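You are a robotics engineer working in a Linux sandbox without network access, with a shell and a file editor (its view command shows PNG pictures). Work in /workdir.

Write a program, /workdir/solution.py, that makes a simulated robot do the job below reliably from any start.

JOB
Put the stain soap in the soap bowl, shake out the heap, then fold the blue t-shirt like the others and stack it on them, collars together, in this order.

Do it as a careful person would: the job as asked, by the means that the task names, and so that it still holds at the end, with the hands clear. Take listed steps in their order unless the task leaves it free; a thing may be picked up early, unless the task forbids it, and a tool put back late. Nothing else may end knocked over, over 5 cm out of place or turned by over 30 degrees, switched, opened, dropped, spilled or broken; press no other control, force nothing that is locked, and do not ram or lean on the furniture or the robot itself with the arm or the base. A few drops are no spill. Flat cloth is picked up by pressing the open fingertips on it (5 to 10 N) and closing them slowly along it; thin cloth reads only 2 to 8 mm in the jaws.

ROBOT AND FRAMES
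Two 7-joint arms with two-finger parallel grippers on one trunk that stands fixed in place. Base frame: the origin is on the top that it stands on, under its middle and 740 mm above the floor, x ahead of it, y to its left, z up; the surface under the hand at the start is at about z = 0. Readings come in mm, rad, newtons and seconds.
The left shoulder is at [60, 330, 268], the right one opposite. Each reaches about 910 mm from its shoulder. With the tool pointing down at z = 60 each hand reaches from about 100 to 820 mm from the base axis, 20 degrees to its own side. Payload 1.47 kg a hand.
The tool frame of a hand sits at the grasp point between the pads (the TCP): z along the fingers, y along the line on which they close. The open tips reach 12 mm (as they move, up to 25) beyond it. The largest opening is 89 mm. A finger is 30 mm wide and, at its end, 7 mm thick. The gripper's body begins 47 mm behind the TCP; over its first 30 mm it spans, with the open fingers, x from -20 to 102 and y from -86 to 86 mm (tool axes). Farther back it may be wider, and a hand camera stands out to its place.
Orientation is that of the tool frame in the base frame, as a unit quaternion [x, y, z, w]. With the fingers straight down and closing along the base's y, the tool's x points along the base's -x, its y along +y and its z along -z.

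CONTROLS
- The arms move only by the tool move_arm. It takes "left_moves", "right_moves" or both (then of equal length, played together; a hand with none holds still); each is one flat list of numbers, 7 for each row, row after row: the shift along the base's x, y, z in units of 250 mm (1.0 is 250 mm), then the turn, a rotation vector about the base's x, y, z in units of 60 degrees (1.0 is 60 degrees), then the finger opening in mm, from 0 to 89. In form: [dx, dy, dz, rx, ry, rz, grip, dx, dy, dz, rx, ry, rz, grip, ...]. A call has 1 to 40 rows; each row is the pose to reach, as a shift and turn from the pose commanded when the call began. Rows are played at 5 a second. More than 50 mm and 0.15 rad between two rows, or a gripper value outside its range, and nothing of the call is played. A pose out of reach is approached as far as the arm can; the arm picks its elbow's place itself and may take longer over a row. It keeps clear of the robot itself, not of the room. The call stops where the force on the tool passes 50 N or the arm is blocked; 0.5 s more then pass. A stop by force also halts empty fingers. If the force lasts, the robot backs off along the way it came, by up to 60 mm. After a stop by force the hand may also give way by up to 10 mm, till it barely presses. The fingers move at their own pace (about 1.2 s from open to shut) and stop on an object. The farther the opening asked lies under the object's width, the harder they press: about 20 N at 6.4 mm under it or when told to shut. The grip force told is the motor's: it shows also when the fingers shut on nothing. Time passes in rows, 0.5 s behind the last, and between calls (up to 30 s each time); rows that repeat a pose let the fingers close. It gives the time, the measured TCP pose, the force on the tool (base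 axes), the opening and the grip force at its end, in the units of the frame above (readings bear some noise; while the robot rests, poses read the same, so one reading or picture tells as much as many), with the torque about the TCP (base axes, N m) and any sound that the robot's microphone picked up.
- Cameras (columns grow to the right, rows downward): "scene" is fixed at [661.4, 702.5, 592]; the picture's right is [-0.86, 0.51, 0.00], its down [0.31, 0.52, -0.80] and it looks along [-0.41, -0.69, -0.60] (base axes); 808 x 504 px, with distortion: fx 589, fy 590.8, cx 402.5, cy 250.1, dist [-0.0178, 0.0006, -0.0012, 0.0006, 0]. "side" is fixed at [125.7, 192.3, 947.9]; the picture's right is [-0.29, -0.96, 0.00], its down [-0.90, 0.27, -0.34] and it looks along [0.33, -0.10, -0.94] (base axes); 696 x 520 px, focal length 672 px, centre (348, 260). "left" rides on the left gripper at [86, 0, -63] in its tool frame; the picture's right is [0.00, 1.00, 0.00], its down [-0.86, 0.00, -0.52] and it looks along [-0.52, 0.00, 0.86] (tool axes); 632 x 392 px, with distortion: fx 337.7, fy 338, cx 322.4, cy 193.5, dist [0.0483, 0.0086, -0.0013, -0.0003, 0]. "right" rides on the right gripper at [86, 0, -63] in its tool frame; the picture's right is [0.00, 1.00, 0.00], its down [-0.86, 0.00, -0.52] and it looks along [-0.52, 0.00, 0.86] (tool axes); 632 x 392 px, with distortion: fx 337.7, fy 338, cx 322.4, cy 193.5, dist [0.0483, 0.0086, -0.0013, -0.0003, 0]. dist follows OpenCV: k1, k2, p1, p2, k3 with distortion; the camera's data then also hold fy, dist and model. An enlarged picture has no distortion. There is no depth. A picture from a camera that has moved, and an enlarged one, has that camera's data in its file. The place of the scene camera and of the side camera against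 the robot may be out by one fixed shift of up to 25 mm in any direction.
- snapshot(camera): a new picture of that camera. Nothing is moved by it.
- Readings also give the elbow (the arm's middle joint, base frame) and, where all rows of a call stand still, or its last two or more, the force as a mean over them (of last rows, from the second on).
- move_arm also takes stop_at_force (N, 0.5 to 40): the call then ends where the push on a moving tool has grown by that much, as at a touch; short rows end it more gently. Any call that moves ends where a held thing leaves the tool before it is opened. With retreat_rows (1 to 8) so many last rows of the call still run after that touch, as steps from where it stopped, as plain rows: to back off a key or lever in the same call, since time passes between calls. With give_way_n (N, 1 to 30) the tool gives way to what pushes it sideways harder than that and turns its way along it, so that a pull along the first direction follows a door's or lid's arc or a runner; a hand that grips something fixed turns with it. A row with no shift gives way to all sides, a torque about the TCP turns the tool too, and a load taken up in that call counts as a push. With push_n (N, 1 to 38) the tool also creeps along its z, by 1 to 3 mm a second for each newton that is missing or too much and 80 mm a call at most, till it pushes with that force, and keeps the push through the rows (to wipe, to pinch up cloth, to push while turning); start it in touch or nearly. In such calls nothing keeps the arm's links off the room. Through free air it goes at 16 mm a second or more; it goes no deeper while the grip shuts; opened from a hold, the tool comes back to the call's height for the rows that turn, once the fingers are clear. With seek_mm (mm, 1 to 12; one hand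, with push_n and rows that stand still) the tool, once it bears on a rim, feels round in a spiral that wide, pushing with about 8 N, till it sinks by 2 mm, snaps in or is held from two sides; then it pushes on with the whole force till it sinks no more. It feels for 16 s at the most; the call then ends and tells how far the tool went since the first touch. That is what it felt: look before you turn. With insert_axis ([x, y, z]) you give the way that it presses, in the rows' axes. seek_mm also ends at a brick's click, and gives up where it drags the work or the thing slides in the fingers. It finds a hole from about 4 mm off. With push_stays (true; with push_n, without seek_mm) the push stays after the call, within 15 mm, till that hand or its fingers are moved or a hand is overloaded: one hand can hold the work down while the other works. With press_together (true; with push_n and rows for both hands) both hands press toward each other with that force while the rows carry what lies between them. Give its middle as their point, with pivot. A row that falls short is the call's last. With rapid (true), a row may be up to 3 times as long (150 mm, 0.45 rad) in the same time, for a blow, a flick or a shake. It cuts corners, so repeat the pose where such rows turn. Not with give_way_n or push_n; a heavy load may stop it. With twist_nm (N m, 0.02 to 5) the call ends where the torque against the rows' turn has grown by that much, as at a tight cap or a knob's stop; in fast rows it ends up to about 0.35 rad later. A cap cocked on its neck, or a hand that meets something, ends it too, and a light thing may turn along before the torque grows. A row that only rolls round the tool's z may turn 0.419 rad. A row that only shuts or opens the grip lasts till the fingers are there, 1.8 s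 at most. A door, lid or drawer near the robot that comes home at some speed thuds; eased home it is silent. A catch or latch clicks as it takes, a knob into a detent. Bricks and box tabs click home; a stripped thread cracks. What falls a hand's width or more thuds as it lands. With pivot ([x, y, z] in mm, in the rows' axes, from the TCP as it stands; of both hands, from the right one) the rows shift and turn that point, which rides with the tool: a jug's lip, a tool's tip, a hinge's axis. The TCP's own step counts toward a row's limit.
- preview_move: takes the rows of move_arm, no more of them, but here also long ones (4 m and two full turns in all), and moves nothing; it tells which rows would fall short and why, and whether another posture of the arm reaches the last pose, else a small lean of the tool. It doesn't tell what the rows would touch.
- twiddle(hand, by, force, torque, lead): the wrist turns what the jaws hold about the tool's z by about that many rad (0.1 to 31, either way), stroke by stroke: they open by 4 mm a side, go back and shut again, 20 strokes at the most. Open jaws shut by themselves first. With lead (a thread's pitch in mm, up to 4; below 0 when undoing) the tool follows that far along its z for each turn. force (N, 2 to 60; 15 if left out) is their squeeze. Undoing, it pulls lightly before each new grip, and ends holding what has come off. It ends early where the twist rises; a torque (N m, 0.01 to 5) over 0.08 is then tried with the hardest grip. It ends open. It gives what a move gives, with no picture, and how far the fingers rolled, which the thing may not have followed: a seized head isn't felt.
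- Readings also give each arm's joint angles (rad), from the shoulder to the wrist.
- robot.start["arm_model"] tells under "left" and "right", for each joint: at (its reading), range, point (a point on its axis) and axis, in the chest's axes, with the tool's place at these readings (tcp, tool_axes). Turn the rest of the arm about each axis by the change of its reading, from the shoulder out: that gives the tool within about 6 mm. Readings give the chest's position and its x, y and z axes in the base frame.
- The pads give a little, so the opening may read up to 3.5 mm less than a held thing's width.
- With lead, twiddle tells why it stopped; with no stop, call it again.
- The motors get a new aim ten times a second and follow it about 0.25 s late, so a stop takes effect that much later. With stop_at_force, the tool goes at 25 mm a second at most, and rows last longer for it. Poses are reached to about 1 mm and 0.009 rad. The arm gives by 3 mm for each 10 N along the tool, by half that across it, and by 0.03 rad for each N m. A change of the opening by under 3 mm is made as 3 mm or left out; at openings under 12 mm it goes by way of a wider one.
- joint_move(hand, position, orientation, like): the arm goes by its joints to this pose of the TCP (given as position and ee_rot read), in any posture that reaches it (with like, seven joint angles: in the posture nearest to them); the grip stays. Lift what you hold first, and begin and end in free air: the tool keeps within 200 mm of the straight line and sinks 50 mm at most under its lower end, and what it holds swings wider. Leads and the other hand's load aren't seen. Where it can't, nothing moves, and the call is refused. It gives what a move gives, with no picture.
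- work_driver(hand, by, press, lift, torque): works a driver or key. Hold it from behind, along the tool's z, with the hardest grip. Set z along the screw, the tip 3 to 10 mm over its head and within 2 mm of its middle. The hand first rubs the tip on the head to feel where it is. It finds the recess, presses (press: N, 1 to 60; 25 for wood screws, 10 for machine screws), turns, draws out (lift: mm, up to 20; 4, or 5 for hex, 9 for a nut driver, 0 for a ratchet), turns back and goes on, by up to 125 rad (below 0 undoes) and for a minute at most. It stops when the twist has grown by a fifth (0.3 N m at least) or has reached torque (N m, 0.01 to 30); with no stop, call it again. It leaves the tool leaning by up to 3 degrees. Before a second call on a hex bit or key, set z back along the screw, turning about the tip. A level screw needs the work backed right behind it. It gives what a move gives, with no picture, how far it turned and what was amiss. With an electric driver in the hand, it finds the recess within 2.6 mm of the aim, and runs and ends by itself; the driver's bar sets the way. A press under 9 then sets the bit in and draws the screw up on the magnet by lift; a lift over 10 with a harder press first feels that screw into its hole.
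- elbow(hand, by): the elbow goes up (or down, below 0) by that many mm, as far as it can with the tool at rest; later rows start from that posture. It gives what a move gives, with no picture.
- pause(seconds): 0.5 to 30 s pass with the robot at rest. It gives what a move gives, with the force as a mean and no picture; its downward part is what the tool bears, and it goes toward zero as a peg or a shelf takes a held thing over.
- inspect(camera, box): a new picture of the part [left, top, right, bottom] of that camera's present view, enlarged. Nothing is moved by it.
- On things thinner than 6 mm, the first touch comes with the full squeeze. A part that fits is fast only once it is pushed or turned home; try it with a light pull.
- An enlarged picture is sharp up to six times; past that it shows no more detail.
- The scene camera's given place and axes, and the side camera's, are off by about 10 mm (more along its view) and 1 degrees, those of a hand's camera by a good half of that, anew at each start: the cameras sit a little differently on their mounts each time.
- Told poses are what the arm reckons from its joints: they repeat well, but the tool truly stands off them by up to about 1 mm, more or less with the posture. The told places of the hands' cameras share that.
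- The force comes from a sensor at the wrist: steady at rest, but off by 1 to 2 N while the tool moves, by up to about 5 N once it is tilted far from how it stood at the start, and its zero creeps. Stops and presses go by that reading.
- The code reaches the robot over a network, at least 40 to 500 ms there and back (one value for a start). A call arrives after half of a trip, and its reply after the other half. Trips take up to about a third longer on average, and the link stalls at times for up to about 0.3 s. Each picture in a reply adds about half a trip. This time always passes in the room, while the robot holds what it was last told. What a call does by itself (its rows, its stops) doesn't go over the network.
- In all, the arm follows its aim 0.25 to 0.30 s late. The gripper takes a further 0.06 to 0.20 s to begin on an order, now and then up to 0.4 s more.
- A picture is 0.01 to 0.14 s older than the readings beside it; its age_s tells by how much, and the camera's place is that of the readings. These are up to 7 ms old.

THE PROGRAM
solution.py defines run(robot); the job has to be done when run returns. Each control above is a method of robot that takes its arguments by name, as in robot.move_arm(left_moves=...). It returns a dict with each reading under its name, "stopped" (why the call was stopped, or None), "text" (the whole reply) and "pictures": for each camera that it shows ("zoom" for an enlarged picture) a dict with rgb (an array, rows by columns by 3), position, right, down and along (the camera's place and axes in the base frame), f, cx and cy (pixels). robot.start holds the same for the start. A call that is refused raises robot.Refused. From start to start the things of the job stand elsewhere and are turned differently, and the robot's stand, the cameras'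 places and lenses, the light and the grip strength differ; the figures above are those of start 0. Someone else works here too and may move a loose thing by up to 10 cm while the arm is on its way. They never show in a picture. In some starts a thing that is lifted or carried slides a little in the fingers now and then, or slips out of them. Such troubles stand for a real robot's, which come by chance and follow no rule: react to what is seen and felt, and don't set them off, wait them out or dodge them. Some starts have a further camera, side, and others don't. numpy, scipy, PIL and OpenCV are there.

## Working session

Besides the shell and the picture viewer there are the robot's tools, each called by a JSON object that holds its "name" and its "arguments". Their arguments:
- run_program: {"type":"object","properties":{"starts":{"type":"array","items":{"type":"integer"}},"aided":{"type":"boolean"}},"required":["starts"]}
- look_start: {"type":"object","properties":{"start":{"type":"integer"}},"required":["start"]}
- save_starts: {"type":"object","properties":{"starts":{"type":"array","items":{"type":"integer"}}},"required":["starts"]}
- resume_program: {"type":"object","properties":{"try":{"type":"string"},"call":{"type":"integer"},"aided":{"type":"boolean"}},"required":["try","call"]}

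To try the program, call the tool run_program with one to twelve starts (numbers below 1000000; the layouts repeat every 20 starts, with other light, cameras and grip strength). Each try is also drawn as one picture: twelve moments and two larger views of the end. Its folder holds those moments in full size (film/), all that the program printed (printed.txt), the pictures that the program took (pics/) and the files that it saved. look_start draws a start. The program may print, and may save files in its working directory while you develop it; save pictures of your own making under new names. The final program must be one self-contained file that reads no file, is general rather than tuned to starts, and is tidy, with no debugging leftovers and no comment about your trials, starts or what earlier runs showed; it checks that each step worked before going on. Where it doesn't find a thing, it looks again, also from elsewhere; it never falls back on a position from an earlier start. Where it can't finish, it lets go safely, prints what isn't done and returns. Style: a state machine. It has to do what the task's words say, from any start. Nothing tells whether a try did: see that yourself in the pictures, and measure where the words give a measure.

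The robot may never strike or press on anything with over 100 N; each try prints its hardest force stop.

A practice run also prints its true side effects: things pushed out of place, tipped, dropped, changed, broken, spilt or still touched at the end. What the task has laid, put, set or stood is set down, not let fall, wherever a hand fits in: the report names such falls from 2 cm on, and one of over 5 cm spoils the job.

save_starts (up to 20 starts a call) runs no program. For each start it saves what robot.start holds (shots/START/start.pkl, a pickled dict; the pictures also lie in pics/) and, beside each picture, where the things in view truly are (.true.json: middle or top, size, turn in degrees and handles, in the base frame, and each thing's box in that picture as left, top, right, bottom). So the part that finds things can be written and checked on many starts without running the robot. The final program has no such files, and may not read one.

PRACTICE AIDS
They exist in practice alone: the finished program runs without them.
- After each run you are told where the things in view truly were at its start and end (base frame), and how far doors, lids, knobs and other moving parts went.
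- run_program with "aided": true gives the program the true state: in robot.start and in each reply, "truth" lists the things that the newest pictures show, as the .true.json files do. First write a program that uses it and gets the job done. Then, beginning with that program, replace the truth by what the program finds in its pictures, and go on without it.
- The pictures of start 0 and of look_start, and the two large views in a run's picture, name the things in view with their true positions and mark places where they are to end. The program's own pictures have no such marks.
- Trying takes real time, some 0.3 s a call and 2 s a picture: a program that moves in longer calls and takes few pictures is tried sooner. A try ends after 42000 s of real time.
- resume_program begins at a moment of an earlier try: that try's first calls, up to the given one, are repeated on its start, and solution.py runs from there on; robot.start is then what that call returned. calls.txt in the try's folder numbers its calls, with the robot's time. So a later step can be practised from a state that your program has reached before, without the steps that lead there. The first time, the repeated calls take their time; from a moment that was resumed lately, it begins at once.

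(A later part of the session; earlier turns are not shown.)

View /workdir/view/a.png

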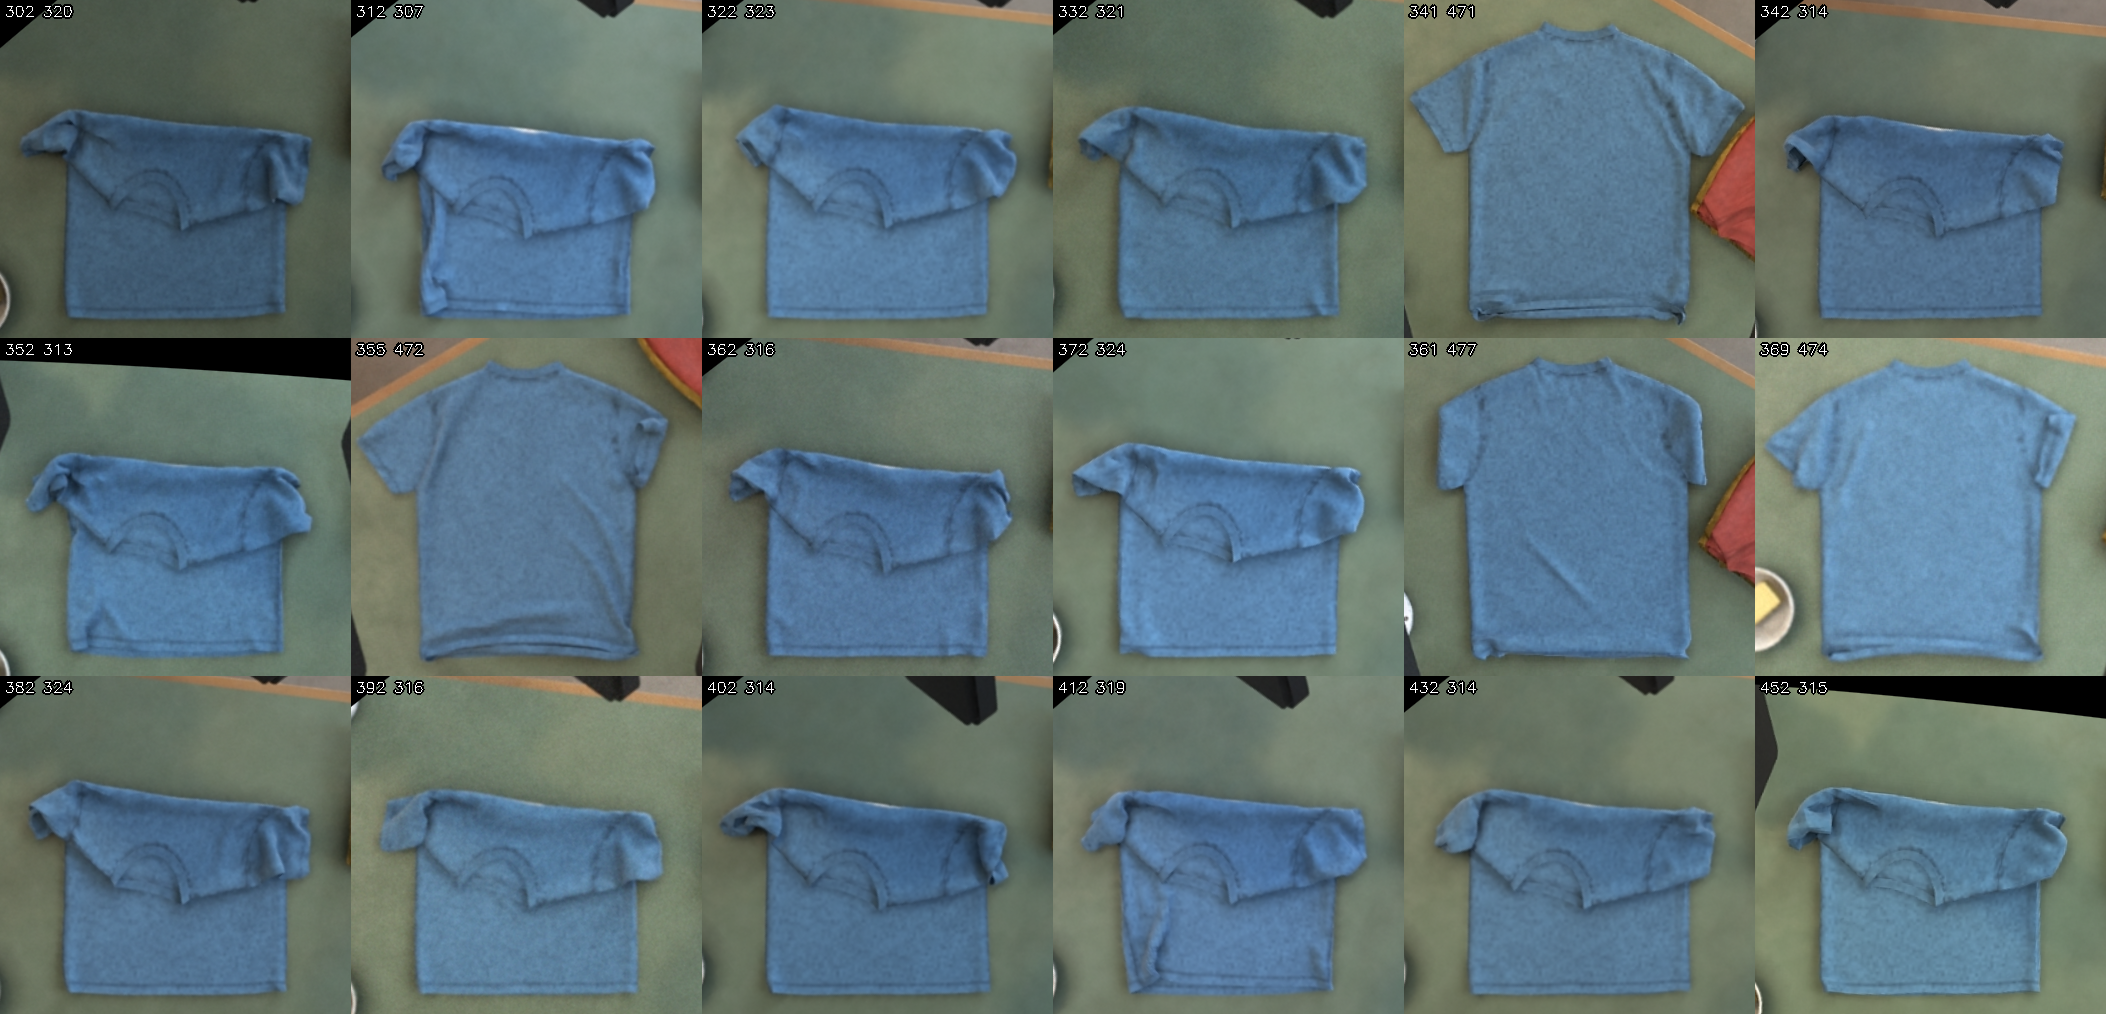

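```bash
cd /workdir; ls; wc -l src/*; cat tools/build.sh
```

```text
__pycache__
dev
pics
runs
shots
solution.py
src
src_011
src_013
src_015
src_017
src_018
src_019
src_020
src_021
start0
tools
view
   371 src/a_motion.py
   298 src/b_sight.py
   113 src/c_cloth.py
   265 src/d_hands.py
    81 src/dev_log.py
    22 src/dev_resume.py
   187 src/e4.py
    11 src/e5.py
   451 src/e_job.py
     5 src/v009.py
    15 src/v011.py
     7 src/v015.py
     9 src/v016.py
     7 src/v018.py
    41 src/v019.py
    21 src/v020.py
    24 src/v021.py
    13 src/vdry.py
     7 src/x1.py
     8 src/x2.py
    21 src/x3.py
  1977 total
#!/bin/sh
# build.sh [variant]: joins the sources; with a variant, the development layer too
cd /workdir/src; cat a_motion.py b_sight.py c_cloth.py d_hands.py e_job.py > ../solution.py
[ -n "$1" ] && cat dev_log.py $1.py >> ../solution.py
wc -l ../solution.py
```

```bash
cd /workdir; cat src/e_job*
```

```text
# Half outlines, from the hands' end on, of the room needed by the flat shirt and by the shirt laid down by its sleeves.
FLAT = [(-30, 160), (0, 178), (250, 178), (280, 212), (365, 268), (450, 170), (490, 60)]
SHAKEN = [(-45, 225), (100, 215), (370, 185)]
HALF_WIDTH = 91.0                                   # of the shirt with its sides folded in


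class Job:
    """The state machine. A state either looks and decides, or acts; it returns the next state, or None at the end."""
    MAX_STEPS, MAX_LIFTS, MAX_FOLDINGS = 90, 16, 3

    def __init__(self, robot):
        self.rig = Rig(robot)
        self.eyes, self.hands = Eyes(self.rig), Hands(self.rig)
        self.soap = self.bowl = self.pile = self.cloth = self.shirt_at = None
        self.spot = self.rough_spot = None          # where the shirt is to be folded, and where shaken out
        self.frame = self.shape = None              # the hem's place and heading; the box of the folded shirt
        self.soap_done = self.hem_used = self.stacked = False
        self.count = collections.Counter()

    def run(self):
        state = self.survey
        after_trouble = {self.shake_out: self.size_up, self.turn_round: self.size_up, self.lay_flat: self.size_up,
                         self.fetch: self.size_up, self.fold_side: self.check_sides, self.fold_half: self.check_sides,
                         self.stack: self.check_packet, self.pat: self.check_stack}
        for _ in range(self.MAX_STEPS):
            try:
                state = state()
            except Trouble as trouble:
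                print('Trouble in %s: %s' % (state.__name__, trouble))
                self.let_go()
                again = state in (self.size_up, self.check_sides, self.check_packet, self.check_stack) and self.attempt(state, 2)
                state = state if again else after_trouble.get(state, self.survey)
            if state is None:
                break
        self.let_go()
        for done, what in ((self.soap_done, 'the soap is not in its bowl'), (self.stacked, 'the blue shirt is not neatly on the pile')):
            if not done:
                print('Not done:', what)

    def attempt(self, name, limit):
        self.count[name] += 1
        return self.count[name] <= limit

    def let_go(self):
        """Sets down whatever the hands hold, a shirt that hangs from one hand on the free table, and takes them clear."""
        rig = self.rig
        holding = [h for h in HANDS if rig.grip[h] < 14 and rig.opening(h) > rig.grip[h] + .8]
        upright = lambda hand: tool(heading(rig.pose[hand][1].apply([1, 0, 0])))

        def bring_back():
            if len(holding) == 1 and self.rough_spot and rig.pose[holding[0]][0][2] > 110:
                (hand,), self.shirt_at = holding, self.rough_spot.point(200, 0)
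                rig.rest([OTHER[hand]])
                rig.move({hand: [(at(self.rough_spot.point(260, 0), rig.pose[hand][0][2]), rig.pose[hand][1]),
                                 (at(self.rough_spot.point(100, 0), 100), upright(hand))]})

        def lower():
            if holding and max(rig.pose[h][0][2] for h in holding) > 110:
                rig.move({h: [(at(rig.pose[h][0], 110), upright(h))] for h in holding})
            if holding and min(rig.pose[h][0][2] for h in holding) > 25:
                rig.move({h: [touching(rig.pose[h][0], 6, rig.pose[h][1])] for h in holding}, stop_at_force=4)

        def open_up():
            for hand in holding:
                rig.set_grip([hand], min(rig.opening(hand) + 16, 89))

        def rise():
            low = [h for h in HANDS if rig.pose[h][0][2] < 110]
            if low:
                rig.shift(low, np.array([0, 0, 120.0]))

        for step in (bring_back, lower, open_up, rise, rig.rest):
            try:
                step()
            except Trouble as trouble:
                print('Trouble in letting go:', trouble)

    def survey(self):
        """Finds all the things from a round of views."""
        if not self.attempt('survey', 5):
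            return None
        views, table = self.eyes.look_round(25 * (self.count['survey'] - 1)), self.eyes.table
        patch = Patch(table.centre, (table.length / 2, table.width / 2), 2.5, table.angle)
        blue = patch.blobs(sum(view.colours(patch, 20)['blue'].astype(int) for view in views) > 1, 8000)
        self.pile = find_pile(views, patch, table) or self.pile
        if not self.soap_done:
            self.bowl, self.soap = find_bowl(views, patch, table), find_soap(views, patch, table)
        if self.bowl is None or not self.soap or not self.pile or not blue:
            return self.survey
        self.shirt_at = patch.xy[blue[0]].mean(0)
        self.soap_done = norm(self.soap.centre - self.bowl) < 35 or self.soap_done
        return self.choose_spots if self.soap_done else self.put_soap

    def plan_soap(self):
        soap, bowl, heap = self.soap, self.bowl, self.shirt_at
        across = unit(heading(bowl - soap.centre) + 90)
        vias = [(soap.centre + bowl) / 2 + k * across for k in (0, 80, -80, 160, -160)]
        via = min(vias, key=lambda p: max(220 - norm(p - heap), 0) + max(230 - p[0], 0) + max(self.eyes.table.outside(p) + 120, 0))
        passing = np.r_[np.linspace(soap.centre, via, 6)[1:], np.linspace(via, bowl, 6)]
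        z = 110 if norm(passing - heap).min() > 170 else 185

        def options(hand, _):
            found = []
            for flip, (lean, cost), turn in itertools.product((0, 180), LEANS, (0, 45, -45, 90, -90, 135, -135)):
                first, middle, last = (tool(soap.angle + flip + k * turn, lean) for k in (0, .5, 1))
                grasp, inside = touching(soap.centre, 4, first), touching(bowl, 9, last)
                found.append(Option([backed(grasp, 185), grasp, (at(soap.centre, z), first), (at(via, z), middle),
                                     backed(inside, 155), inside], cost + abs(turn) / 90))
            return found

        return self.rig.assign([soap], options)

    def put_soap(self):
        if not self.attempt('soap', 6):
            return None
        rig, plan = self.rig, self.plan_soap()
        (hand, option), = plan.options.items()
        _, (_, turn), lift, via, _, (_, last) = option.path
        rig.approach(plan, 72)
        for close in (False, True):
            seen = find_soap([self.eyes.shoot(hand)], Patch(self.soap.centre, 180, 1.5), self.eyes.table)
            if not seen or norm(seen.centre - self.soap.centre) > 12 or abs(wrap(seen.angle - self.soap.angle, 180)) > 14:
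                rig.move({hand: [lift]})
                return self.check_soap
            if not close:
                self.soap = seen
                rig.move({hand: [backed(touching(seen.centre, 4, turn), 46)]}, step=40)
        grasp = touching(self.soap.centre, 4, turn)
        rig.move({hand: [grasp]}, stop_at_force=8)
        if rig.pose[hand][0][2] < grasp[0][2] + 10:
            rig.set_grip([hand], 10)
        try:
            if 18 < rig.opening(hand) < 55:
                rig.move({hand: [lift, via]})
                self.lower_soap(hand, last)
        except Trouble as trouble:
            print('Trouble in carrying the soap:', trouble)
        self.let_go()
        return self.check_soap

    def lower_soap(self, hand, turn):
        """Finds the bowl under the hand and sets the soap down in it; after an early touch it looks once more."""
        rig = self.rig
        for last_try in (False, True):
            rig.move({hand: [backed(touching(self.bowl, 9, turn), 155)]})
            bowl = find_bowl([self.eyes.shoot(hand)], Patch(self.bowl, 200, 2.0), self.eyes.table)
            self.bowl = self.bowl if bowl is None else bowl
            inside = touching(self.bowl, 9, turn)
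            rig.move({hand: [backed(inside, 40)]})
            rig.move({hand: [inside]}, stop_at_force=4)
            if last_try or rig.pose[hand][0][2] < inside[0][2] + 20:
                rig.set_grip([hand], min(rig.opening(hand) + 13, 89))
                return rig.move({hand: [backed(inside, 130)]})

    def check_soap(self):
        for place in (self.bowl, self.soap.centre):
            view, patch = self.eyes.above(place, 520), Patch(place, 400, 2.0)
            bowl, soap = find_bowl([view], patch, self.eyes.table), find_soap([view], patch, self.eyes.table)
            self.bowl = self.bowl if bowl is None else bowl
            if soap:
                self.soap, self.soap_done = soap, norm(soap.centre - self.bowl) < 35
                return self.choose_spots if self.soap_done else self.put_soap
        return self.survey

    def look(self, z=4.0, height=690.0):
        """Looks at the shirt from above, again from another place if it isn't seen whole; notes where the bowl is now."""
        angle = self.frame.angle if self.frame else 0.0
        for turn in (0, 45, -45):
            view = self.eyes.above(self.shirt_at, height, angle + turn)
            self.cloth = Cloth(view, self.eyes.table, z)
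            off, self.shirt_at = norm(self.cloth.centre - self.shirt_at), self.cloth.centre
            if self.cloth.whole and off < 150:
                break
            height = 690.0
        bowl = find_bowl([view], Patch(self.bowl, 220, 2.0), self.eyes.table)
        self.bowl = self.bowl if bowl is None else bowl
        return self.cloth

    def hazard(self, points):
        """The price of cloth at these points: off the table, or near the bowl, the pile or the robot's feet."""
        over = lambda x: np.maximum(x, 0).max(-1) ** 2 / 40
        return (over(self.eyes.table.outside(points) + 5) + 2 * over(BOWL_RADIUS + 40 - norm(points - self.bowl))
                + over(25 - self.pile.outside(points)) + over(130 - norm(points))
                + sum(over(160 - norm(points - arm.base)) for arm in self.rig.arms.values()))

    def flap_jobs(self, frame, side, hem, sleeve, half=(HALF_WIDTH, HALF_WIDTH)):
        """The pinches that take the hem's corner and the sleeve over a line along the body."""
        out, jobs = side * frame.axes[1], []
        for point, beside, style, line in ((hem, -frame.axes[0], FLAP_HEM, half[0]), (sleeve, None, FLAP_SLEEVE, half[1])):
            pinch = self.hands.clear_of(style.pinch(point, out, beside))
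            jobs.append((pinch, pinch[0] - (2 * ((pinch[0] - frame.centre) @ out - line) - style.loss) * out, style))
        return jobs

    @staticmethod
    def half_jobs(frame, length, shoulders):
        """The pinches that take both shoulders over to the hem."""
        jobs = []
        for side, shoulder in zip((1, -1), shoulders):
            pinch = HALF.pinch(shoulder, frame.axes[0], side * frame.axes[1])
            along, across = frame.local(pinch[0])
            jobs.append((pinch, frame.point(length - along + HALF.loss, across), HALF))
        return jobs

    def plan_hem_lay(self, body, turn_over, spot, cloth=None):
        """Takes the hem's corners, with the hands swapped if the shirt is to be turned over."""
        pinches = []
        for side in (1, -1):
            corner = body.point(0, side * body.width / 2)
            if cloth:
                missing = (cloth.corner(body, 0, side * body.width / 2) - corner) @ body.axes.T * [1, -side]
                corner = corner + np.clip(missing - 2, 0, 20) * [1, -side] @ body.axes
            pinches.append(self.hands.clear_of(HEM_LAY.pinch(corner, -body.axes[0], side * body.axes[1])))
        return self.hands.plan_lay(pinches[::-1] if turn_over else pinches, spot, HEM_LAY, min(norm(pinches[0][0] - pinches[1][0]), 314))

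    def best_place(self, half, angles, rehearse):
        """Where to lay the shirt: clear of everything, at an angle of low price, and with the steps from there in reach."""
        half = np.array(half, float)
        corners = np.r_[half, half[::-1] * [1, -1], half[:1]]
        outline = np.concatenate([np.linspace(a, b, 5) for a, b in zip(corners, corners[1:])])
        outline = np.r_[outline, outline[::2] * [1, .6], outline[::2] * [1, .2]]
        places = np.stack(np.meshgrid(np.arange(150, 620, 10.0), np.arange(-340, 340, 10.0)), -1).reshape(-1, 2)
        found = []
        for angle, price in angles.items():
            points = places[:, None] + outline @ [unit(angle), unit(angle + 90)]
            cost = self.hazard(points) + price + (norm(points.mean(1) - [420, 0]) / 90) ** 2
            for _ in range(3):
                best = cost.argmin()
                found.append((cost[best], Box(places[best], angle, 0, HEM)))
                cost[norm(places - places[best]) < 45] = np.inf
        place, least = None, np.inf
        for cost, candidate in sorted(found, key=lambda f: f[0])[:24]:
            if cost + 10 < least:
                cost += rehearse(candidate, least - cost)
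                place, least = (candidate, cost) if cost < least or not place else (place, least)
        return place

    def rehearse_folding(self, spot, budget):
        """What it would cost to lay and fold the shirt with its hem at the spot, as far as the budget goes."""
        hands, cost = self.hands, 0.0
        plans = [lambda: hands.plan_packet_pinch(spot, self.pile)]
        plans += [lambda: hands.plan_fold(self.half_jobs(spot, 480, [spot.point(455, side * HALF_WIDTH) for side in (1, -1)]))]
        plans += [lambda side=side: hands.plan_fold(self.flap_jobs(spot, side, spot.point(0, side * 176), spot.point(365, side * 255)))
                  for side in (1, -1)]
        plans += [lambda: self.plan_hem_lay(Box(spot.point(330, 0), spot.angle + 180, 0, HEM), True, spot)]
        for plan in plans:
            cost += plan().cost if cost < budget else 0
        return cost

    def rehearse_hem_lay(self, place, length, face_up):
        """What it would cost to lay the shirt by its hem, once that length of it has been laid at the place by the other end."""
        return self.plan_hem_lay(Box(place.point(length, 0), place.angle + 180, 0, HEM), face_up, self.spot).cost

    def rehearse_shaking(self, place, _):
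        pinches = [(place.point(200, side * 100), place.angle) for side in (1, -1)]
        return self.hands.plan_lay(pinches, place, HEAP).cost + self.rehearse_hem_lay(place, 340, True)

    def choose_spots(self):
        self.rig.obstacles = [(lambda xy: norm(xy - self.bowl) - BOWL_RADIUS, BOWL_HEIGHT), (lambda xy: self.pile.outside(xy), PILE_HEIGHT)]
        angles = range(-40, 101, 10)
        self.spot = self.best_place(FLAT, {a: (wrap(a - self.pile.angle) / 21) ** 2 for a in angles}, self.rehearse_folding)
        self.rough_spot = self.best_place(SHAKEN, {a: (a / 20) ** 2 for a in angles}, self.rehearse_shaking)
        return self.size_up

    def size_up(self):
        """Looks at how the shirt lies and picks the step that suits it."""
        cloth = self.look(height=690.0 if self.frame else 450.0)
        if self.pile.outside(cloth.centre) < 0:
            return self.check_stack
        body = cloth.body()
        if body and not body.face_up and abs(wrap(body.angle - self.spot.angle)) < 35:
            neck, edges, slack = cloth.neck(body), cloth.edges(body, (60, 140, 220)), 6 * self.count['rough lay']
            if norm(neck - body.centre) > 482 - 2 * slack and (edges[1] + edges[-1]).min() > 340 - slack:
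                self.frame = Box(body.centre, heading(neck - body.centre), norm(neck - body.centre), body.width)
                self.count['folding'] += 1
                for name in ('flap', 'half', 'carry', 'pat', 'rough lay'):
                    self.count[name] = 0
                return self.fold_side
            self.count['rough lay'] = min(self.count['rough lay'] + 1, 3)
        return self.open_out

    def open_out(self):
        """Has the shirt lifted: by its hem if that shows, but not twice running, since that rolls the hem up."""
        if not self.attempt('lift', self.MAX_LIFTS):
            return None
        if not self.cloth.body():
            return self.shake_out
        return self.turn_round if self.hem_used else self.lay_flat

    def shake_out(self):
        """Lifts the shirt by two of its ends, or by the nearest points to them that are in reach; now and then by others."""
        cloth, pairs, plans = self.cloth, [], []
        self.count['shake'] += 1
        for a, b in cloth.tips()[self.count['shake'] % 4 == 0:][:3]:
            near = [(tip, point) for tip, other in ((a, b), (b, a)) for point in cloth.beside(other, tip)[:4]]
            pairs += [(a, b)] + sorted(near, key=lambda pair: min(norm(pair[1] - a), norm(pair[1] - b)))
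        for rank, pair in enumerate(pairs):
            if cheapest(plans).cost > 12 + 5 * rank:
                pinches = [cloth.pinch(tip) for tip in pair]
                plans += [self.hands.plan_lay(order, self.rough_spot, HEAP) for order in (pinches, pinches[::-1])]
        return self.lay(cheapest(plans), self.rough_spot) if cheapest(plans).cost < 2 * FEASIBLE else self.fetch

    def fetch(self):
        """Brings the shirt to the middle with one hand, from the pile or from where two hands don't reach it."""
        inner = self.cloth.points[self.cloth.depth(self.cloth.points) > min(25, self.cloth.field.max() - 3)]
        on_pile = self.pile.outside(inner) < -35
        inner = inner[on_pile if on_pile.any() else self.pile.outside(inner) > min(CLEAR, self.pile.outside(inner).max() - 3)]
        point = inner[norm(inner - self.rough_spot.point(150, 0)).argmin()]
        plan = self.hands.plan_fetch(point, PILE_HEIGHT * on_pile.any(), self.rough_spot)
        if plan.cost > 2 * FEASIBLE or not self.attempt('fetch', 5):
            return None
        self.frame, self.shirt_at = self.rough_spot, self.rough_spot.point(250, 0)
        self.hands.carry_out(plan)
        return self.survey if on_pile.any() else self.size_up

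    def turn_round(self):
        """Lifts the shirt by the end opposite its hem and lays it so that the hands can take the hem without crossing."""
        body = self.cloth.body()
        pinches = [SHOULDER.pinch(self.cloth.end(body, side * 140, 1), body.axes[0]) for side in (1, -1)]
        length = max(body.local(point)[0] for point, _ in pinches)

        def cost_and_plan(place, budget=np.inf):
            found = [(np.inf, cheapest([]))]
            for order, face_up in ((pinches, not body.face_up), (pinches[::-1], body.face_up)):
                after = self.rehearse_hem_lay(place, length, face_up)
                if after < min(budget, 2 * FEASIBLE):
                    plan = self.hands.plan_lay(order, place, SHOULDER, 280, min((length + 60) / 490, 1))
                    found.append((plan.cost + after, plan))
            return min(found, key=lambda pair: pair[0])

        place = self.best_place([(-45, 225), (100, 225), (length + 30, 185)], {a: 0 for a in range(-105, 106, 15)},
                                lambda place, budget: cost_and_plan(place, budget)[0])
        plan = cost_and_plan(place)[1]
        return self.lay(plan, place) if plan.cost < 2 * FEASIBLE else self.shake_out

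    def lay_flat(self):
        """Lays the shirt face down by its hem."""
        body = self.cloth.body()
        plan = self.plan_hem_lay(body, body.face_up, self.spot, self.cloth)
        return self.lay(plan, self.spot) if plan.cost < 1.5 * FEASIBLE else self.turn_round

    def lay(self, plan, place):
        self.frame, self.shirt_at, self.hem_used = place, place.point(220, 0), place is self.spot
        self.hands.lay(plan, place)
        return self.size_up

    def sides_out(self):
        """The cloth's reach to each side along the body, and for each side whether its hem and its sleeve are still out."""
        edges = self.cloth.edges(self.frame, np.linspace(25, self.frame.length - 60, 12))
        return edges, {side: (edges[side][0] > HALF_WIDTH + 38, edges[side][7:].max() > HALF_WIDTH + 48) for side in (1, -1)}

    def fold_side(self):
        """Folds in a side that is still out, with both hands at once where they can.

        The fold line follows the shirt's drift, and evens out the other side's width."""
        frame, (edges, out) = self.frame, self.sides_out()
        side = 1 if any(out[1]) else -1
        drift = np.clip(side * frame.local(self.cloth.neck(frame))[1], -16, 16)
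        lacking = np.zeros(2) if any(out[-side]) else HALF_WIDTH - edges[-side][[1, -2]] - drift
        jobs = self.flap_jobs(frame, side, frame.point(0, side * edges[side][0]), self.cloth.sleeve(frame, side),
                              HALF_WIDTH + drift + np.clip(lacking / 2, -8, 8))
        jobs = [job for job, needed in zip(jobs, out[side]) if needed]
        plan = self.hands.plan_fold(jobs)
        if plan.cost > 1.5 * FEASIBLE:
            plan = self.hands.plan_fold(jobs[-1:])
        if plan.cost > 1.5 * FEASIBLE:
            return self.open_out
        self.shirt_at = frame.point(frame.length / 2, 0)
        self.hands.carry_out(plan)
        return self.check_sides

    def excess(self, frame, lengths, widths, beyond):
        """Puts a box round the cloth; tells by how much it misses these sizes, or cloth sticks out farther than `beyond`."""
        box = self.shape = square_up(self.cloth.patch, self.cloth.mask, frame.angle)
        return max(lengths[0] - box.length, box.length - lengths[1], widths[0] - box.width, box.width - widths[1],
                   box.outside(self.cloth.outline).max() - beyond)

    def last_folding(self):
        return self.count['folding'] >= self.MAX_FOLDINGS or self.count['lift'] > self.MAX_LIFTS - 3

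    def good_enough(self, excess):
        """Whether to go on with a fold; when the tries run out, a nearly right one has to do."""
        return excess < 15 * self.last_folding()

    def check_sides(self):
        cloth, frame = self.look(6), self.frame
        if norm(cloth.neck(frame) - frame.point(frame.length, 0)) > 35:
            return self.size_up
        if np.any(list(self.sides_out()[1].values())):
            return self.fold_side if self.attempt('flap', 4) else self.open_out
        neat = self.good_enough(self.excess(frame, (450, 510), (158, 222), 22))
        return self.fold_half if neat and self.attempt('half', 3) else self.open_out

    def fold_half(self):
        cloth, strip = self.cloth, self.shape
        frame = Box(strip.point(-strip.length / 2, 0), strip.angle, 0, strip.width)
        length = frame.local(cloth.neck(frame))[0]
        plan = self.hands.plan_fold(self.half_jobs(frame, length, [cloth.corner(frame, length - 25, side * strip.width / 2) for side in (1, -1)]))
        if plan.cost > 1.5 * FEASIBLE:
            return self.open_out
        self.hands.carry_out(plan)
        self.shirt_at = frame.point(length / 4, 0)
        return self.check_packet

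    def packet_excess(self, frame, filled):
        """How far the cloth is from a packet of the pile's size that fills this share of its box, with half of the print
        in the middle of its far end."""
        excess, box = self.excess(frame, (216, 262), (184, 230), 15), self.shape
        along, across = box.local(self.cloth.patch.xy[self.cloth.motif]).T
        lacking = filled - (box.outside(self.cloth.points) < 0).sum() / (box.length * box.width)
        return max(excess, 1000 * lacking, 15 - along.min(), abs(across.mean()) - 22) if len(along) > 2500 else np.inf

    def check_packet(self):
        """Looks once more at the pile, and then at the folded shirt."""
        view = self.eyes.above(self.pile.centre, 520)
        self.pile = find_pile([view], Patch(self.pile.centre, 300, 2.0), self.eyes.table) or self.pile
        if self.pile.outside(self.look(14, 520).centre) < 0:
            return self.check_stack
        neat = self.good_enough(self.packet_excess(self.frame, .948))
        return self.stack if neat and self.attempt('carry', 3) else self.size_up

    def stack(self):
        packet = self.shape
        plan = self.hands.plan_carry(packet, {side: self.cloth.end(packet, side * HOLD, -1) for side in (1, -1)}, self.pile)
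        if plan.cost > 4 * FEASIBLE:
            return None
        self.hands.carry_out(plan, pause=6, least=ALL_LAYERS if self.count['carry'] == 1 else ANY_CLOTH)
        self.frame, self.shirt_at = self.pile, self.pile.centre
        return self.check_stack

    def check_stack(self):
        """Measures the shirt against the pile, before and after patting; takes it off for another folding if it doesn't fit."""
        cloth, pile = self.look(PILE_HEIGHT + 14, 520), self.pile
        excess = self.packet_excess(pile, .935)
        off = abs(pile.local(self.shape.corners()) - pile.local(pile.corners())).max()
        excess = max(excess, off - 24, self.shape.outside(cloth.red).max(initial=0) - 25)
        self.stacked = excess < 0
        if excess < 8 and self.attempt('pat', 1):
            return self.pat
        return None if self.stacked or self.last_folding() else self.fetch

    def pat(self):
        plan = self.hands.plan_pats(self.shape)
        if plan.cost < 2 * FEASIBLE:
            self.hands.pat(plan)
        return self.check_stack


def run(robot):
    Job(robot).run()
```

```bash
cd /workdir; cat src/a_motion.py
```

```text
import collections
import itertools

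import cv2
import numpy as np
from scipy import ndimage
from scipy.optimize import least_squares
from scipy.spatial.transform import Rotation as Rot

HANDS = ('left', 'right')
OTHER = {'left': 'right', 'right': 'left'}
SIDE = {'left': 1, 'right': -1}
TIP = 24.0                      # the shut fingertips reach this far beyond the TCP
DOWN = Rot.from_quat([1, 0, 0, 0])
SOAP = (70.0, 45.0, 25.0)
BOWL_RADIUS, BOWL_HEIGHT = 63.0, 35.0
PILE_HEIGHT = 41.0
HEM = 345.0                     # the t-shirt is about this wide
TUCKED = 205.0                  # a sleeve that reaches less far from the shirt's middle is tucked under
CLEAR = 38.0                    # a pinch keeps this far from the bowl and the pile


class Trouble(Exception):
    """A step went wrong in a way that calls for letting go and looking again."""


def unit(degrees):
    return np.array([np.cos(np.radians(degrees)), np.sin(np.radians(degrees))])


def heading(v):
    return float(np.degrees(np.arctan2(v[1], v[0])))


def wrap(angle, period=360.0):
    return (angle + period / 2) % period - period / 2


def norm(v):
    return np.linalg.norm(v, axis=-1)


def at(xy, z):
    return np.array([xy[0], xy[1], z], float)


def tool(camera, lean=0.0, toward=None):
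    """Fingers down with the hand camera on the side `camera`, then leaning to the heading `toward`."""
    axis = at(unit((camera if toward is None else toward) - 90), 0)
    return Rot.from_rotvec(np.radians(lean) * axis) * Rot.from_euler('z', camera, degrees=True) * DOWN


def tcp_of(pose):
    return pose[0] - TIP * pose[1].apply([0, 0, 1])


def between(a, b, share):
    turn = (b[1] * a[1].inv()).as_rotvec()
    return a[0] + share * (b[0] - a[0]), Rot.from_rotvec(share * turn) * a[1]


class Arm:
    """Kinematics of one arm, for many postures at once."""

    def __init__(self, model, chest):
        self.zero = np.array(model['at'])
        self.limits = np.array(model['range'])
        self.points = np.array(model['point']) + chest
        self.axes = np.array(model['axis']) / norm(np.array(model['axis']))[:, None]
        self.tcp = np.array(model['tcp']) + chest
        self.frame = Rot.from_matrix(np.array(model['tool_axes']).T).as_matrix()
        self.skew = [np.cross(np.eye(3), a) for a in self.axes]
        self.base = self.points[0, :2]

    def forward(self, q):
        turn, shift = np.tile(np.eye(3), (len(q), 1, 1)), np.zeros((len(q), 3))
        points, axes = [], []
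        for i, k in enumerate(self.skew):
            points.append(turn @ self.points[i] + shift)
            axes.append(turn @ self.axes[i])
            a = (q[:, i] - self.zero[i])[:, None, None]
            turn = turn @ (np.eye(3) + np.sin(a) * k + (1 - np.cos(a)) * (k @ k))
            shift = points[-1] - turn @ self.points[i]
        return turn @ self.tcp + shift, turn @ self.frame, np.stack(points, 1), np.stack(axes, 1)

    def inverse(self, q, tcp, frame, steps, freedom=(1, 1, .4, 1, 1, 1, 1)):
        """Damped least squares from q; gives the postures and what is left of the error."""
        weight = np.array(freedom)
        for step in range(steps + 1):
            t, m, points, axes = self.forward(q)
            error = np.c_[(tcp - t) / 300, Rot.from_matrix(frame @ m.transpose(0, 2, 1)).as_rotvec()]
            if step == steps:
                return q, norm(error)
            jac = np.concatenate([np.cross(axes, t[:, None] - points) / 300, axes], 2) * weight[:, None] ** .5
            gain = np.linalg.solve(jac.transpose(0, 2, 1) @ jac + 5e-4 * np.eye(6), error[..., None])
            dq = (jac @ gain)[..., 0] * weight ** .5
            q = np.clip(q + dq / np.maximum(1, abs(dq).max(1, keepdims=True) / .4), *self.limits.T)

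    def posture(self, tcp, frame):
        """The elbow-up posture for each pose."""
        out = tcp[:, :2] - self.base
        bearing = np.arctan2(out[:, 1], out[:, 0])
        spin = np.arctan2(frame[:, 1, 0], frame[:, 0, 0]) - bearing
        q = np.tile([0, 0, 0, 1.9, 0, 1.2, 0], (len(tcp), 1))
        axes = self.forward(q[:1])[3][0]
        q[:, 0] = bearing * np.sign(axes[0, 2])
        q[:, 6] = wrap(spin, 2 * np.pi) * np.sign(axes[6, 2])
        return self.inverse(q, tcp, frame, 12, (1, 1, .02, 1, 1, 1, 1))

    def balls(self, q):
        """The arm as balls (x, y, z, radius): column, upper arm, forearm, wrist, gripper and camera."""
        t, m, p, _ = self.forward(q)
        y, z = m[:, :, 1], m[:, :, 2]
        camera = t + m @ [86, 0, -70]
        rods = [(p[:, 0] - [0, 0, 230], p[:, 0], 95, 4), (p[:, 0], p[:, 2], 60, 5), (p[:, 3], p[:, 4], 55, 6),
                (p[:, 4] + 20 * z, t - 180 * z, 50, 2), (t - 150 * z, t - 85 * z, 44, 2),
                (t - 55 * z - 42 * y, t - 55 * z + 42 * y, 26, 3), (camera, camera, 24, 1), (t - 15 * z, t, 20, 2)]
        return np.stack([np.c_[a + k * (b - a), np.full(len(q), r)]
                         for a, b, r, n in rods for k in np.linspace(0, 1, n)], 1)

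    def follow(self, paths, counts):
        """Tracks paths of fingertip poses; gives for each its first posture, its strain and its balls."""
        tips = np.array([[p[0] for p in path] for path in paths])
        turns = [Rot.concatenate([path[k][1] for path in paths]) for k in range(len(paths[0]))]
        frame = turns[0].as_matrix()
        q, miss = self.posture(tips[:, 0] - TIP * frame[:, :, 2], frame)
        postures, jump = [q], np.zeros(len(paths))
        for k, count in enumerate(counts):
            turn = (turns[k + 1] * turns[k].inv()).as_rotvec()
            for share in np.arange(1, count + 1) / count:
                frame = (Rot.from_rotvec(share * turn) * turns[k]).as_matrix()
                tip = tips[:, k] + share * (tips[:, k + 1] - tips[:, k])
                q, error = self.inverse(q, tip - TIP * frame[:, :, 2], frame, 4)
                miss, jump = np.maximum(miss, error), np.maximum(jump, abs(q - postures[-1]).max(1))
                postures.append(q)
        q = np.stack(postures, 1)
        balls = self.balls(q.reshape(-1, 7)).reshape(*q.shape[:2], -1, 4)
        over = lambda x: np.maximum(x, 0).reshape(len(paths), -1).max(1)
        room = np.minimum(q - self.limits[:, 0], self.limits[:, 1] - q)
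        hand, links = balls[:, :, 15:], balls[:, :, 9:17]
        strain = (2000 * over(miss - .004) + 30 * over(jump - .6) + 100 * over(.12 - room) + 30 * over(1.0 - q[..., 3])
                  + 20 * over(.45 - abs(q[..., 5])) + 5 * over(abs(q[..., 6]) - 2.4)
                  + over(90 + links[..., 3] - links[..., 2]) / 5 + over(38 - hand[:, :, :-2, 2])
                  + over(85 + hand[..., 3] - norm(hand[..., :2] - self.base) - np.maximum(hand[..., 2] - 330, 0)) / 2
                  + over(85 + balls[:, :, 9:, 3] - norm(balls[:, :, 9:, :2])) / 2)
        return q[:, 0], strain, balls


def gap(a, b):
    """Least distance between two arms' balls that move in step."""
    return (norm(a[..., :, None, :3] - b[..., None, :, :3]) - a[..., :, None, 3] - b[..., None, :, 3]).min()


class Option:
    """One way for a hand to do a step: a path of fingertip poses, its cost and the choices behind it."""

    def __init__(self, path, cost=0.0, **choices):
        self.path, self.cost, self.posture = path, cost, None
        self.__dict__.update(choices)


class Plan:
    """The options chosen for the working hands, and where an idle hand waits."""

    def __init__(self, options, idle, cost, choice=None):
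        self.options, self.idle, self.cost, self.choice = options, idle, cost, choice
        self.hands = list(options)

    def part(self, first, last=None):
        return {hand: option.path[first:last] for hand, option in self.options.items()}


def cheapest(plans):
    return min(plans, key=lambda plan: plan.cost, default=Plan({}, {}, np.inf))


class Rig:
    """The two arms, moved by fingertip poses."""

    def __init__(self, robot):
        self.robot, self.last = robot, robot.start
        chest = np.array(robot.start['chest position'])
        self.arms = {h: Arm(robot.start['arm_model'][h], chest) for h in HANDS}
        self.pose = {h: self.measured(h) for h in HANDS}
        self.grip = {h: min(89.0, round(self.opening(h))) for h in HANDS}
        self.obstacles = []                         # each is a function for the distance from its outline, and its height

    def measured(self, hand):
        turn = Rot.from_quat(self.last[hand + '_ee_rot'])
        return np.array(self.last[hand + '_position']) + TIP * turn.apply([0, 0, 1]), turn

    def opening(self, hand):
        return self.last[hand + '_opening']

    def force(self, hand):
        return np.array(self.last[hand + '_force'])

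    def joints(self, hand):
        return np.array(self.last[hand + '_joint angles'])

    @staticmethod
    def rest_pose(hand, aside=False):
        if aside:
            return np.array([250.0, 540.0 * SIDE[hand], 400.0]), tool(45 * SIDE[hand], 10)
        return np.array([330.0, 390.0 * SIDE[hand], 380.0]), tool(10 * SIDE[hand], 10)

    def choose(self, options):
        """The cheapest Plan whose options are in reach and keep the arms clear of each other."""
        paths = [o.path for group in options.values() for o in group]
        tips = np.array([[p[0] for p in path] for path in paths])
        turns = [Rot.concatenate([path[k][1] for path in paths]) for k in range(tips.shape[1])]
        counts = [int(max(norm(tips[:, k + 1] - tips[:, k]).max() / 90,
                          (turns[k + 1] * turns[k].inv()).magnitude().max() / .35)) + 1 for k in range(len(turns) - 1)]
        ranked = []
        for hand in HANDS:
            group = options.get(hand) or [Option([self.rest_pose(hand, aside)], float(aside)) for aside in (False, True)]
            postures, strain, balls = self.arms[hand].follow([o.path for o in group], counts if hand in options else [])
            total, low = strain + [o.cost for o in group], balls[:, :, 17:]
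            for outside, height in self.obstacles:
                room = np.hypot(np.maximum(outside(low[..., :2]), 0), np.maximum(low[..., 2] - height, 0)) - low[..., 3]
                total += 4 * np.maximum(CLEAR - 24 - room.min((1, 2)), 0)
            ranked.append([(total[i], group[i], postures[i], balls[i].astype(np.float32)) for i in np.argsort(total)[:14]])
        best, best_cost = None, np.inf
        for left, right in sorted(itertools.product(*ranked), key=lambda pair: pair[0][0] + pair[1][0]):
            cost = left[0] + right[0]
            if cost >= best_cost:
                break
            cost += max(0, (60 if len(options) == 2 else 85) - gap(left[3], right[3])) ** 2 / 70
            if cost < best_cost:
                best, best_cost = dict(zip(HANDS, (left, right))), cost
        for _, option, posture, _ in best.values():
            option.posture = posture
        return Plan({h: best[h][1] for h in options}, {h: best[h][1] for h in HANDS if h not in options}, best_cost, options)

    def assign(self, jobs, options):
        """Deals the jobs out to the hands in the cheapest way; options(hand, job) lists the ways to do one."""
        return cheapest(self.choose({hand: options(hand, job) for hand, job in zip(order, jobs)})
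                        for order in itertools.permutations(HANDS, len(jobs)))

    def refine(self, plan, option, spread):
        """Improves a plan by trying options near its own; option(hand, x) makes one from a vector of numbers."""
        rng = np.random.default_rng(0)
        for scale in np.geomspace(1.3, .4, 12):
            steps = lambda: scale * spread * rng.normal(size=(13, len(spread))) * (rng.random((13, len(spread))) < .4)
            plan = self.choose({h: [o] + [option(h, o.x + step) for step in steps()] for h, o in plan.options.items()})
        return plan

    def rows(self, hand, steps):
        tcp, turn = tcp_of(self.pose[hand]), self.pose[hand][1]
        return [float(v) for pose, grip in steps
                for v in (*(tcp_of(pose) - tcp) / 250, *(pose[1] * turn.inv()).as_rotvec() / (np.pi / 3), grip)]

    def play(self, plan, **how):
        """Plays rows of (pose, opening) for one or both hands; raises Trouble where they fall short."""
        total = len(next(iter(plan.values())))
        size = -(-total // -(-total // 40))
        touching = 'push_n' in how or 'stop_at_force' in how
        for first in range(0, total, size):
            part = {hand: steps[first:first + size] for hand, steps in plan.items()}
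            try:
                self.last = self.robot.move_arm(**{h + '_moves': self.rows(h, s) for h, s in part.items()}, **how)
            except self.robot.Refused as refusal:
                raise Trouble(str(refusal))
            short = False
            for hand, steps in part.items():
                aim, self.grip[hand] = steps[-1]
                now = self.measured(hand)
                off = norm(now[0] - aim[0]) > 14 or (now[1] * aim[1].inv()).magnitude() > .08
                self.pose[hand] = now if off or touching or self.last['stopped'] else aim
                short |= off
            if not touching and (short or self.last['stopped']):
                raise Trouble(self.last['stopped'] or 'a move fell short')

    def move(self, paths, grip=None, step=48.0, hold=0, **how):
        """Moves the hands in step through their fingertip poses, by at most `step` mm a row."""
        turn = min(.44, step * .003) if step > 50 else .145
        now, plan = {h: self.pose[h] for h in paths}, {h: [] for h in paths}
        grips = {h: self.grip[h] if grip is None else grip for h in paths}
        for aims in zip(*paths.values()):
            aims = dict(zip(paths, aims))
            count = 1
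            for hand, aim in aims.items():
                angle = (aim[1] * now[hand][1].inv()).magnitude()
                count = max(count, int((norm(aim[0] - now[hand][0]) + TIP * angle) / step) + 1, int(angle / turn) + 1)
            for hand, aim in aims.items():
                plan[hand] += [(between(now[hand], aim, k / count), grips[hand]) for k in range(1, count + 1)]
            now = aims
        if step > 50:
            how['rapid'] = True
        self.play({h: steps + steps[-1:] * hold for h, steps in plan.items()}, **how)

    def shift(self, hands, by, **how):
        self.move({h: [(self.pose[h][0] + by, self.pose[h][1])] for h in hands}, **how)

    def set_grip(self, hands, opening):
        self.play({h: [(self.pose[h], opening)] for h in hands})

    def posture(self, hand, pose):
        return self.arms[hand].posture(tcp_of(pose)[None], pose[1].as_matrix()[None])[0][0]

    def clearance(self, hand, posture, postures):
        """How far an arm keeps from the other one on its joints' straight way from `postures` to a posture."""
        way = self.arms[hand].balls(np.linspace(postures[hand], posture, 13)[1:])
        return gap(way, self.arms[OTHER[hand]].balls(postures[OTHER[hand]][None]))

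    def jump(self, hand, pose, posture):
        """Goes by the joints to a pose in free air; where that is refused, by rows along the same way if it is clear."""
        if abs(posture - self.joints(hand)).max() < .25 and norm(pose[0] - self.pose[hand][0]) < 5:
            return
        try:
            self.last = self.robot.joint_move(hand=hand, position=tcp_of(pose).tolist(), orientation=pose[1].as_quat().tolist(),
                                              like=[float(v) for v in posture])
        except self.robot.Refused:
            if self.clearance(hand, posture, {h: self.joints(h) for h in HANDS}) < 10:
                raise Trouble('the other arm is in the way')
            tcps, frames, _, _ = self.arms[hand].forward(np.linspace(self.joints(hand), posture, 8)[1:-1])
            tips = tcps + TIP * frames[:, :, 2]
            tips[:, 2] = np.maximum(tips[:, 2], min(pose[0][2], self.pose[hand][0][2]))
            return self.move({hand: list(zip(tips, Rot.from_matrix(frames))) + [pose]})
        self.pose[hand] = pose
        if self.last['stopped'] or norm(self.measured(hand)[0] - pose[0]) > 14:
            self.pose[hand] = self.measured(hand)
            raise Trouble(self.last['stopped'] or 'a move fell short')

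    def travel(self, aims):
        """Takes hands to poses, each with a posture or None, in the order and by the detours that keep the arms apart."""
        def price(route):
            postures, total = {h: self.joints(h) for h in HANDS}, len(route)
            for hand, _, posture in route:
                total += max(0, 70 - self.clearance(hand, posture, postures)) ** 2 / 300
                postures[hand] = posture
            return total

        legs = [(h, pose, self.posture(h, pose) if posture is None else posture) for h, (pose, posture) in aims.items()]
        detours = [(h, pose, self.posture(h, pose)) for h in aims for pose in (self.rest_pose(h), self.rest_pose(h, True))]
        routes = [first + last for count in (0, 1, 2) for first in itertools.permutations(detours, count)
                  for last in itertools.permutations(legs)]
        for leg in min(routes, key=price):
            self.jump(*leg)

    def rest(self, hands=HANDS):
        self.travel({h: (self.rest_pose(h), None) for h in sorted(hands, key=lambda h: -self.pose[h][0][2])})

    def approach(self, plan, opening):
        """Brings the working hands to their first poses, by way of their own sides, and an idle hand to rest."""
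        if len(plan.hands) == 2 or all(self.pose[h][0][2] < 350 for h in HANDS):
            self.rest()
        if any(abs(self.grip[h] - opening) > 2 for h in plan.hands):
            self.set_grip(plan.hands, opening)
        self.travel({h: (o.path[0], o.posture) for h, o in {**plan.idle, **plan.options}.items()})

    def begin(self, plan, opening):
        """Approaches a plan's first poses; takes other options for a hand whose path fails the robot's own preview."""
        first = plan
        for _ in range(8):
            self.approach(plan, opening)
            rows = {h + '_moves': self.rows(h, [(pose, self.grip[h]) for pose in path]) for h, path in plan.part(1).items()}
            try:
                told = self.robot.preview_move(**rows)['text']
            except self.robot.Refused:
                return plan
            short = [hand for hand in plan.hands if hand + ' hand would fall short' in told]
            if not short:
                return plan
            for hand in short:
                plan.options[hand].cost += 100
            plan = self.choose(plan.choice)
            if plan.cost > first.cost + 40:
                break
        self.approach(first, opening)
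        return first
```

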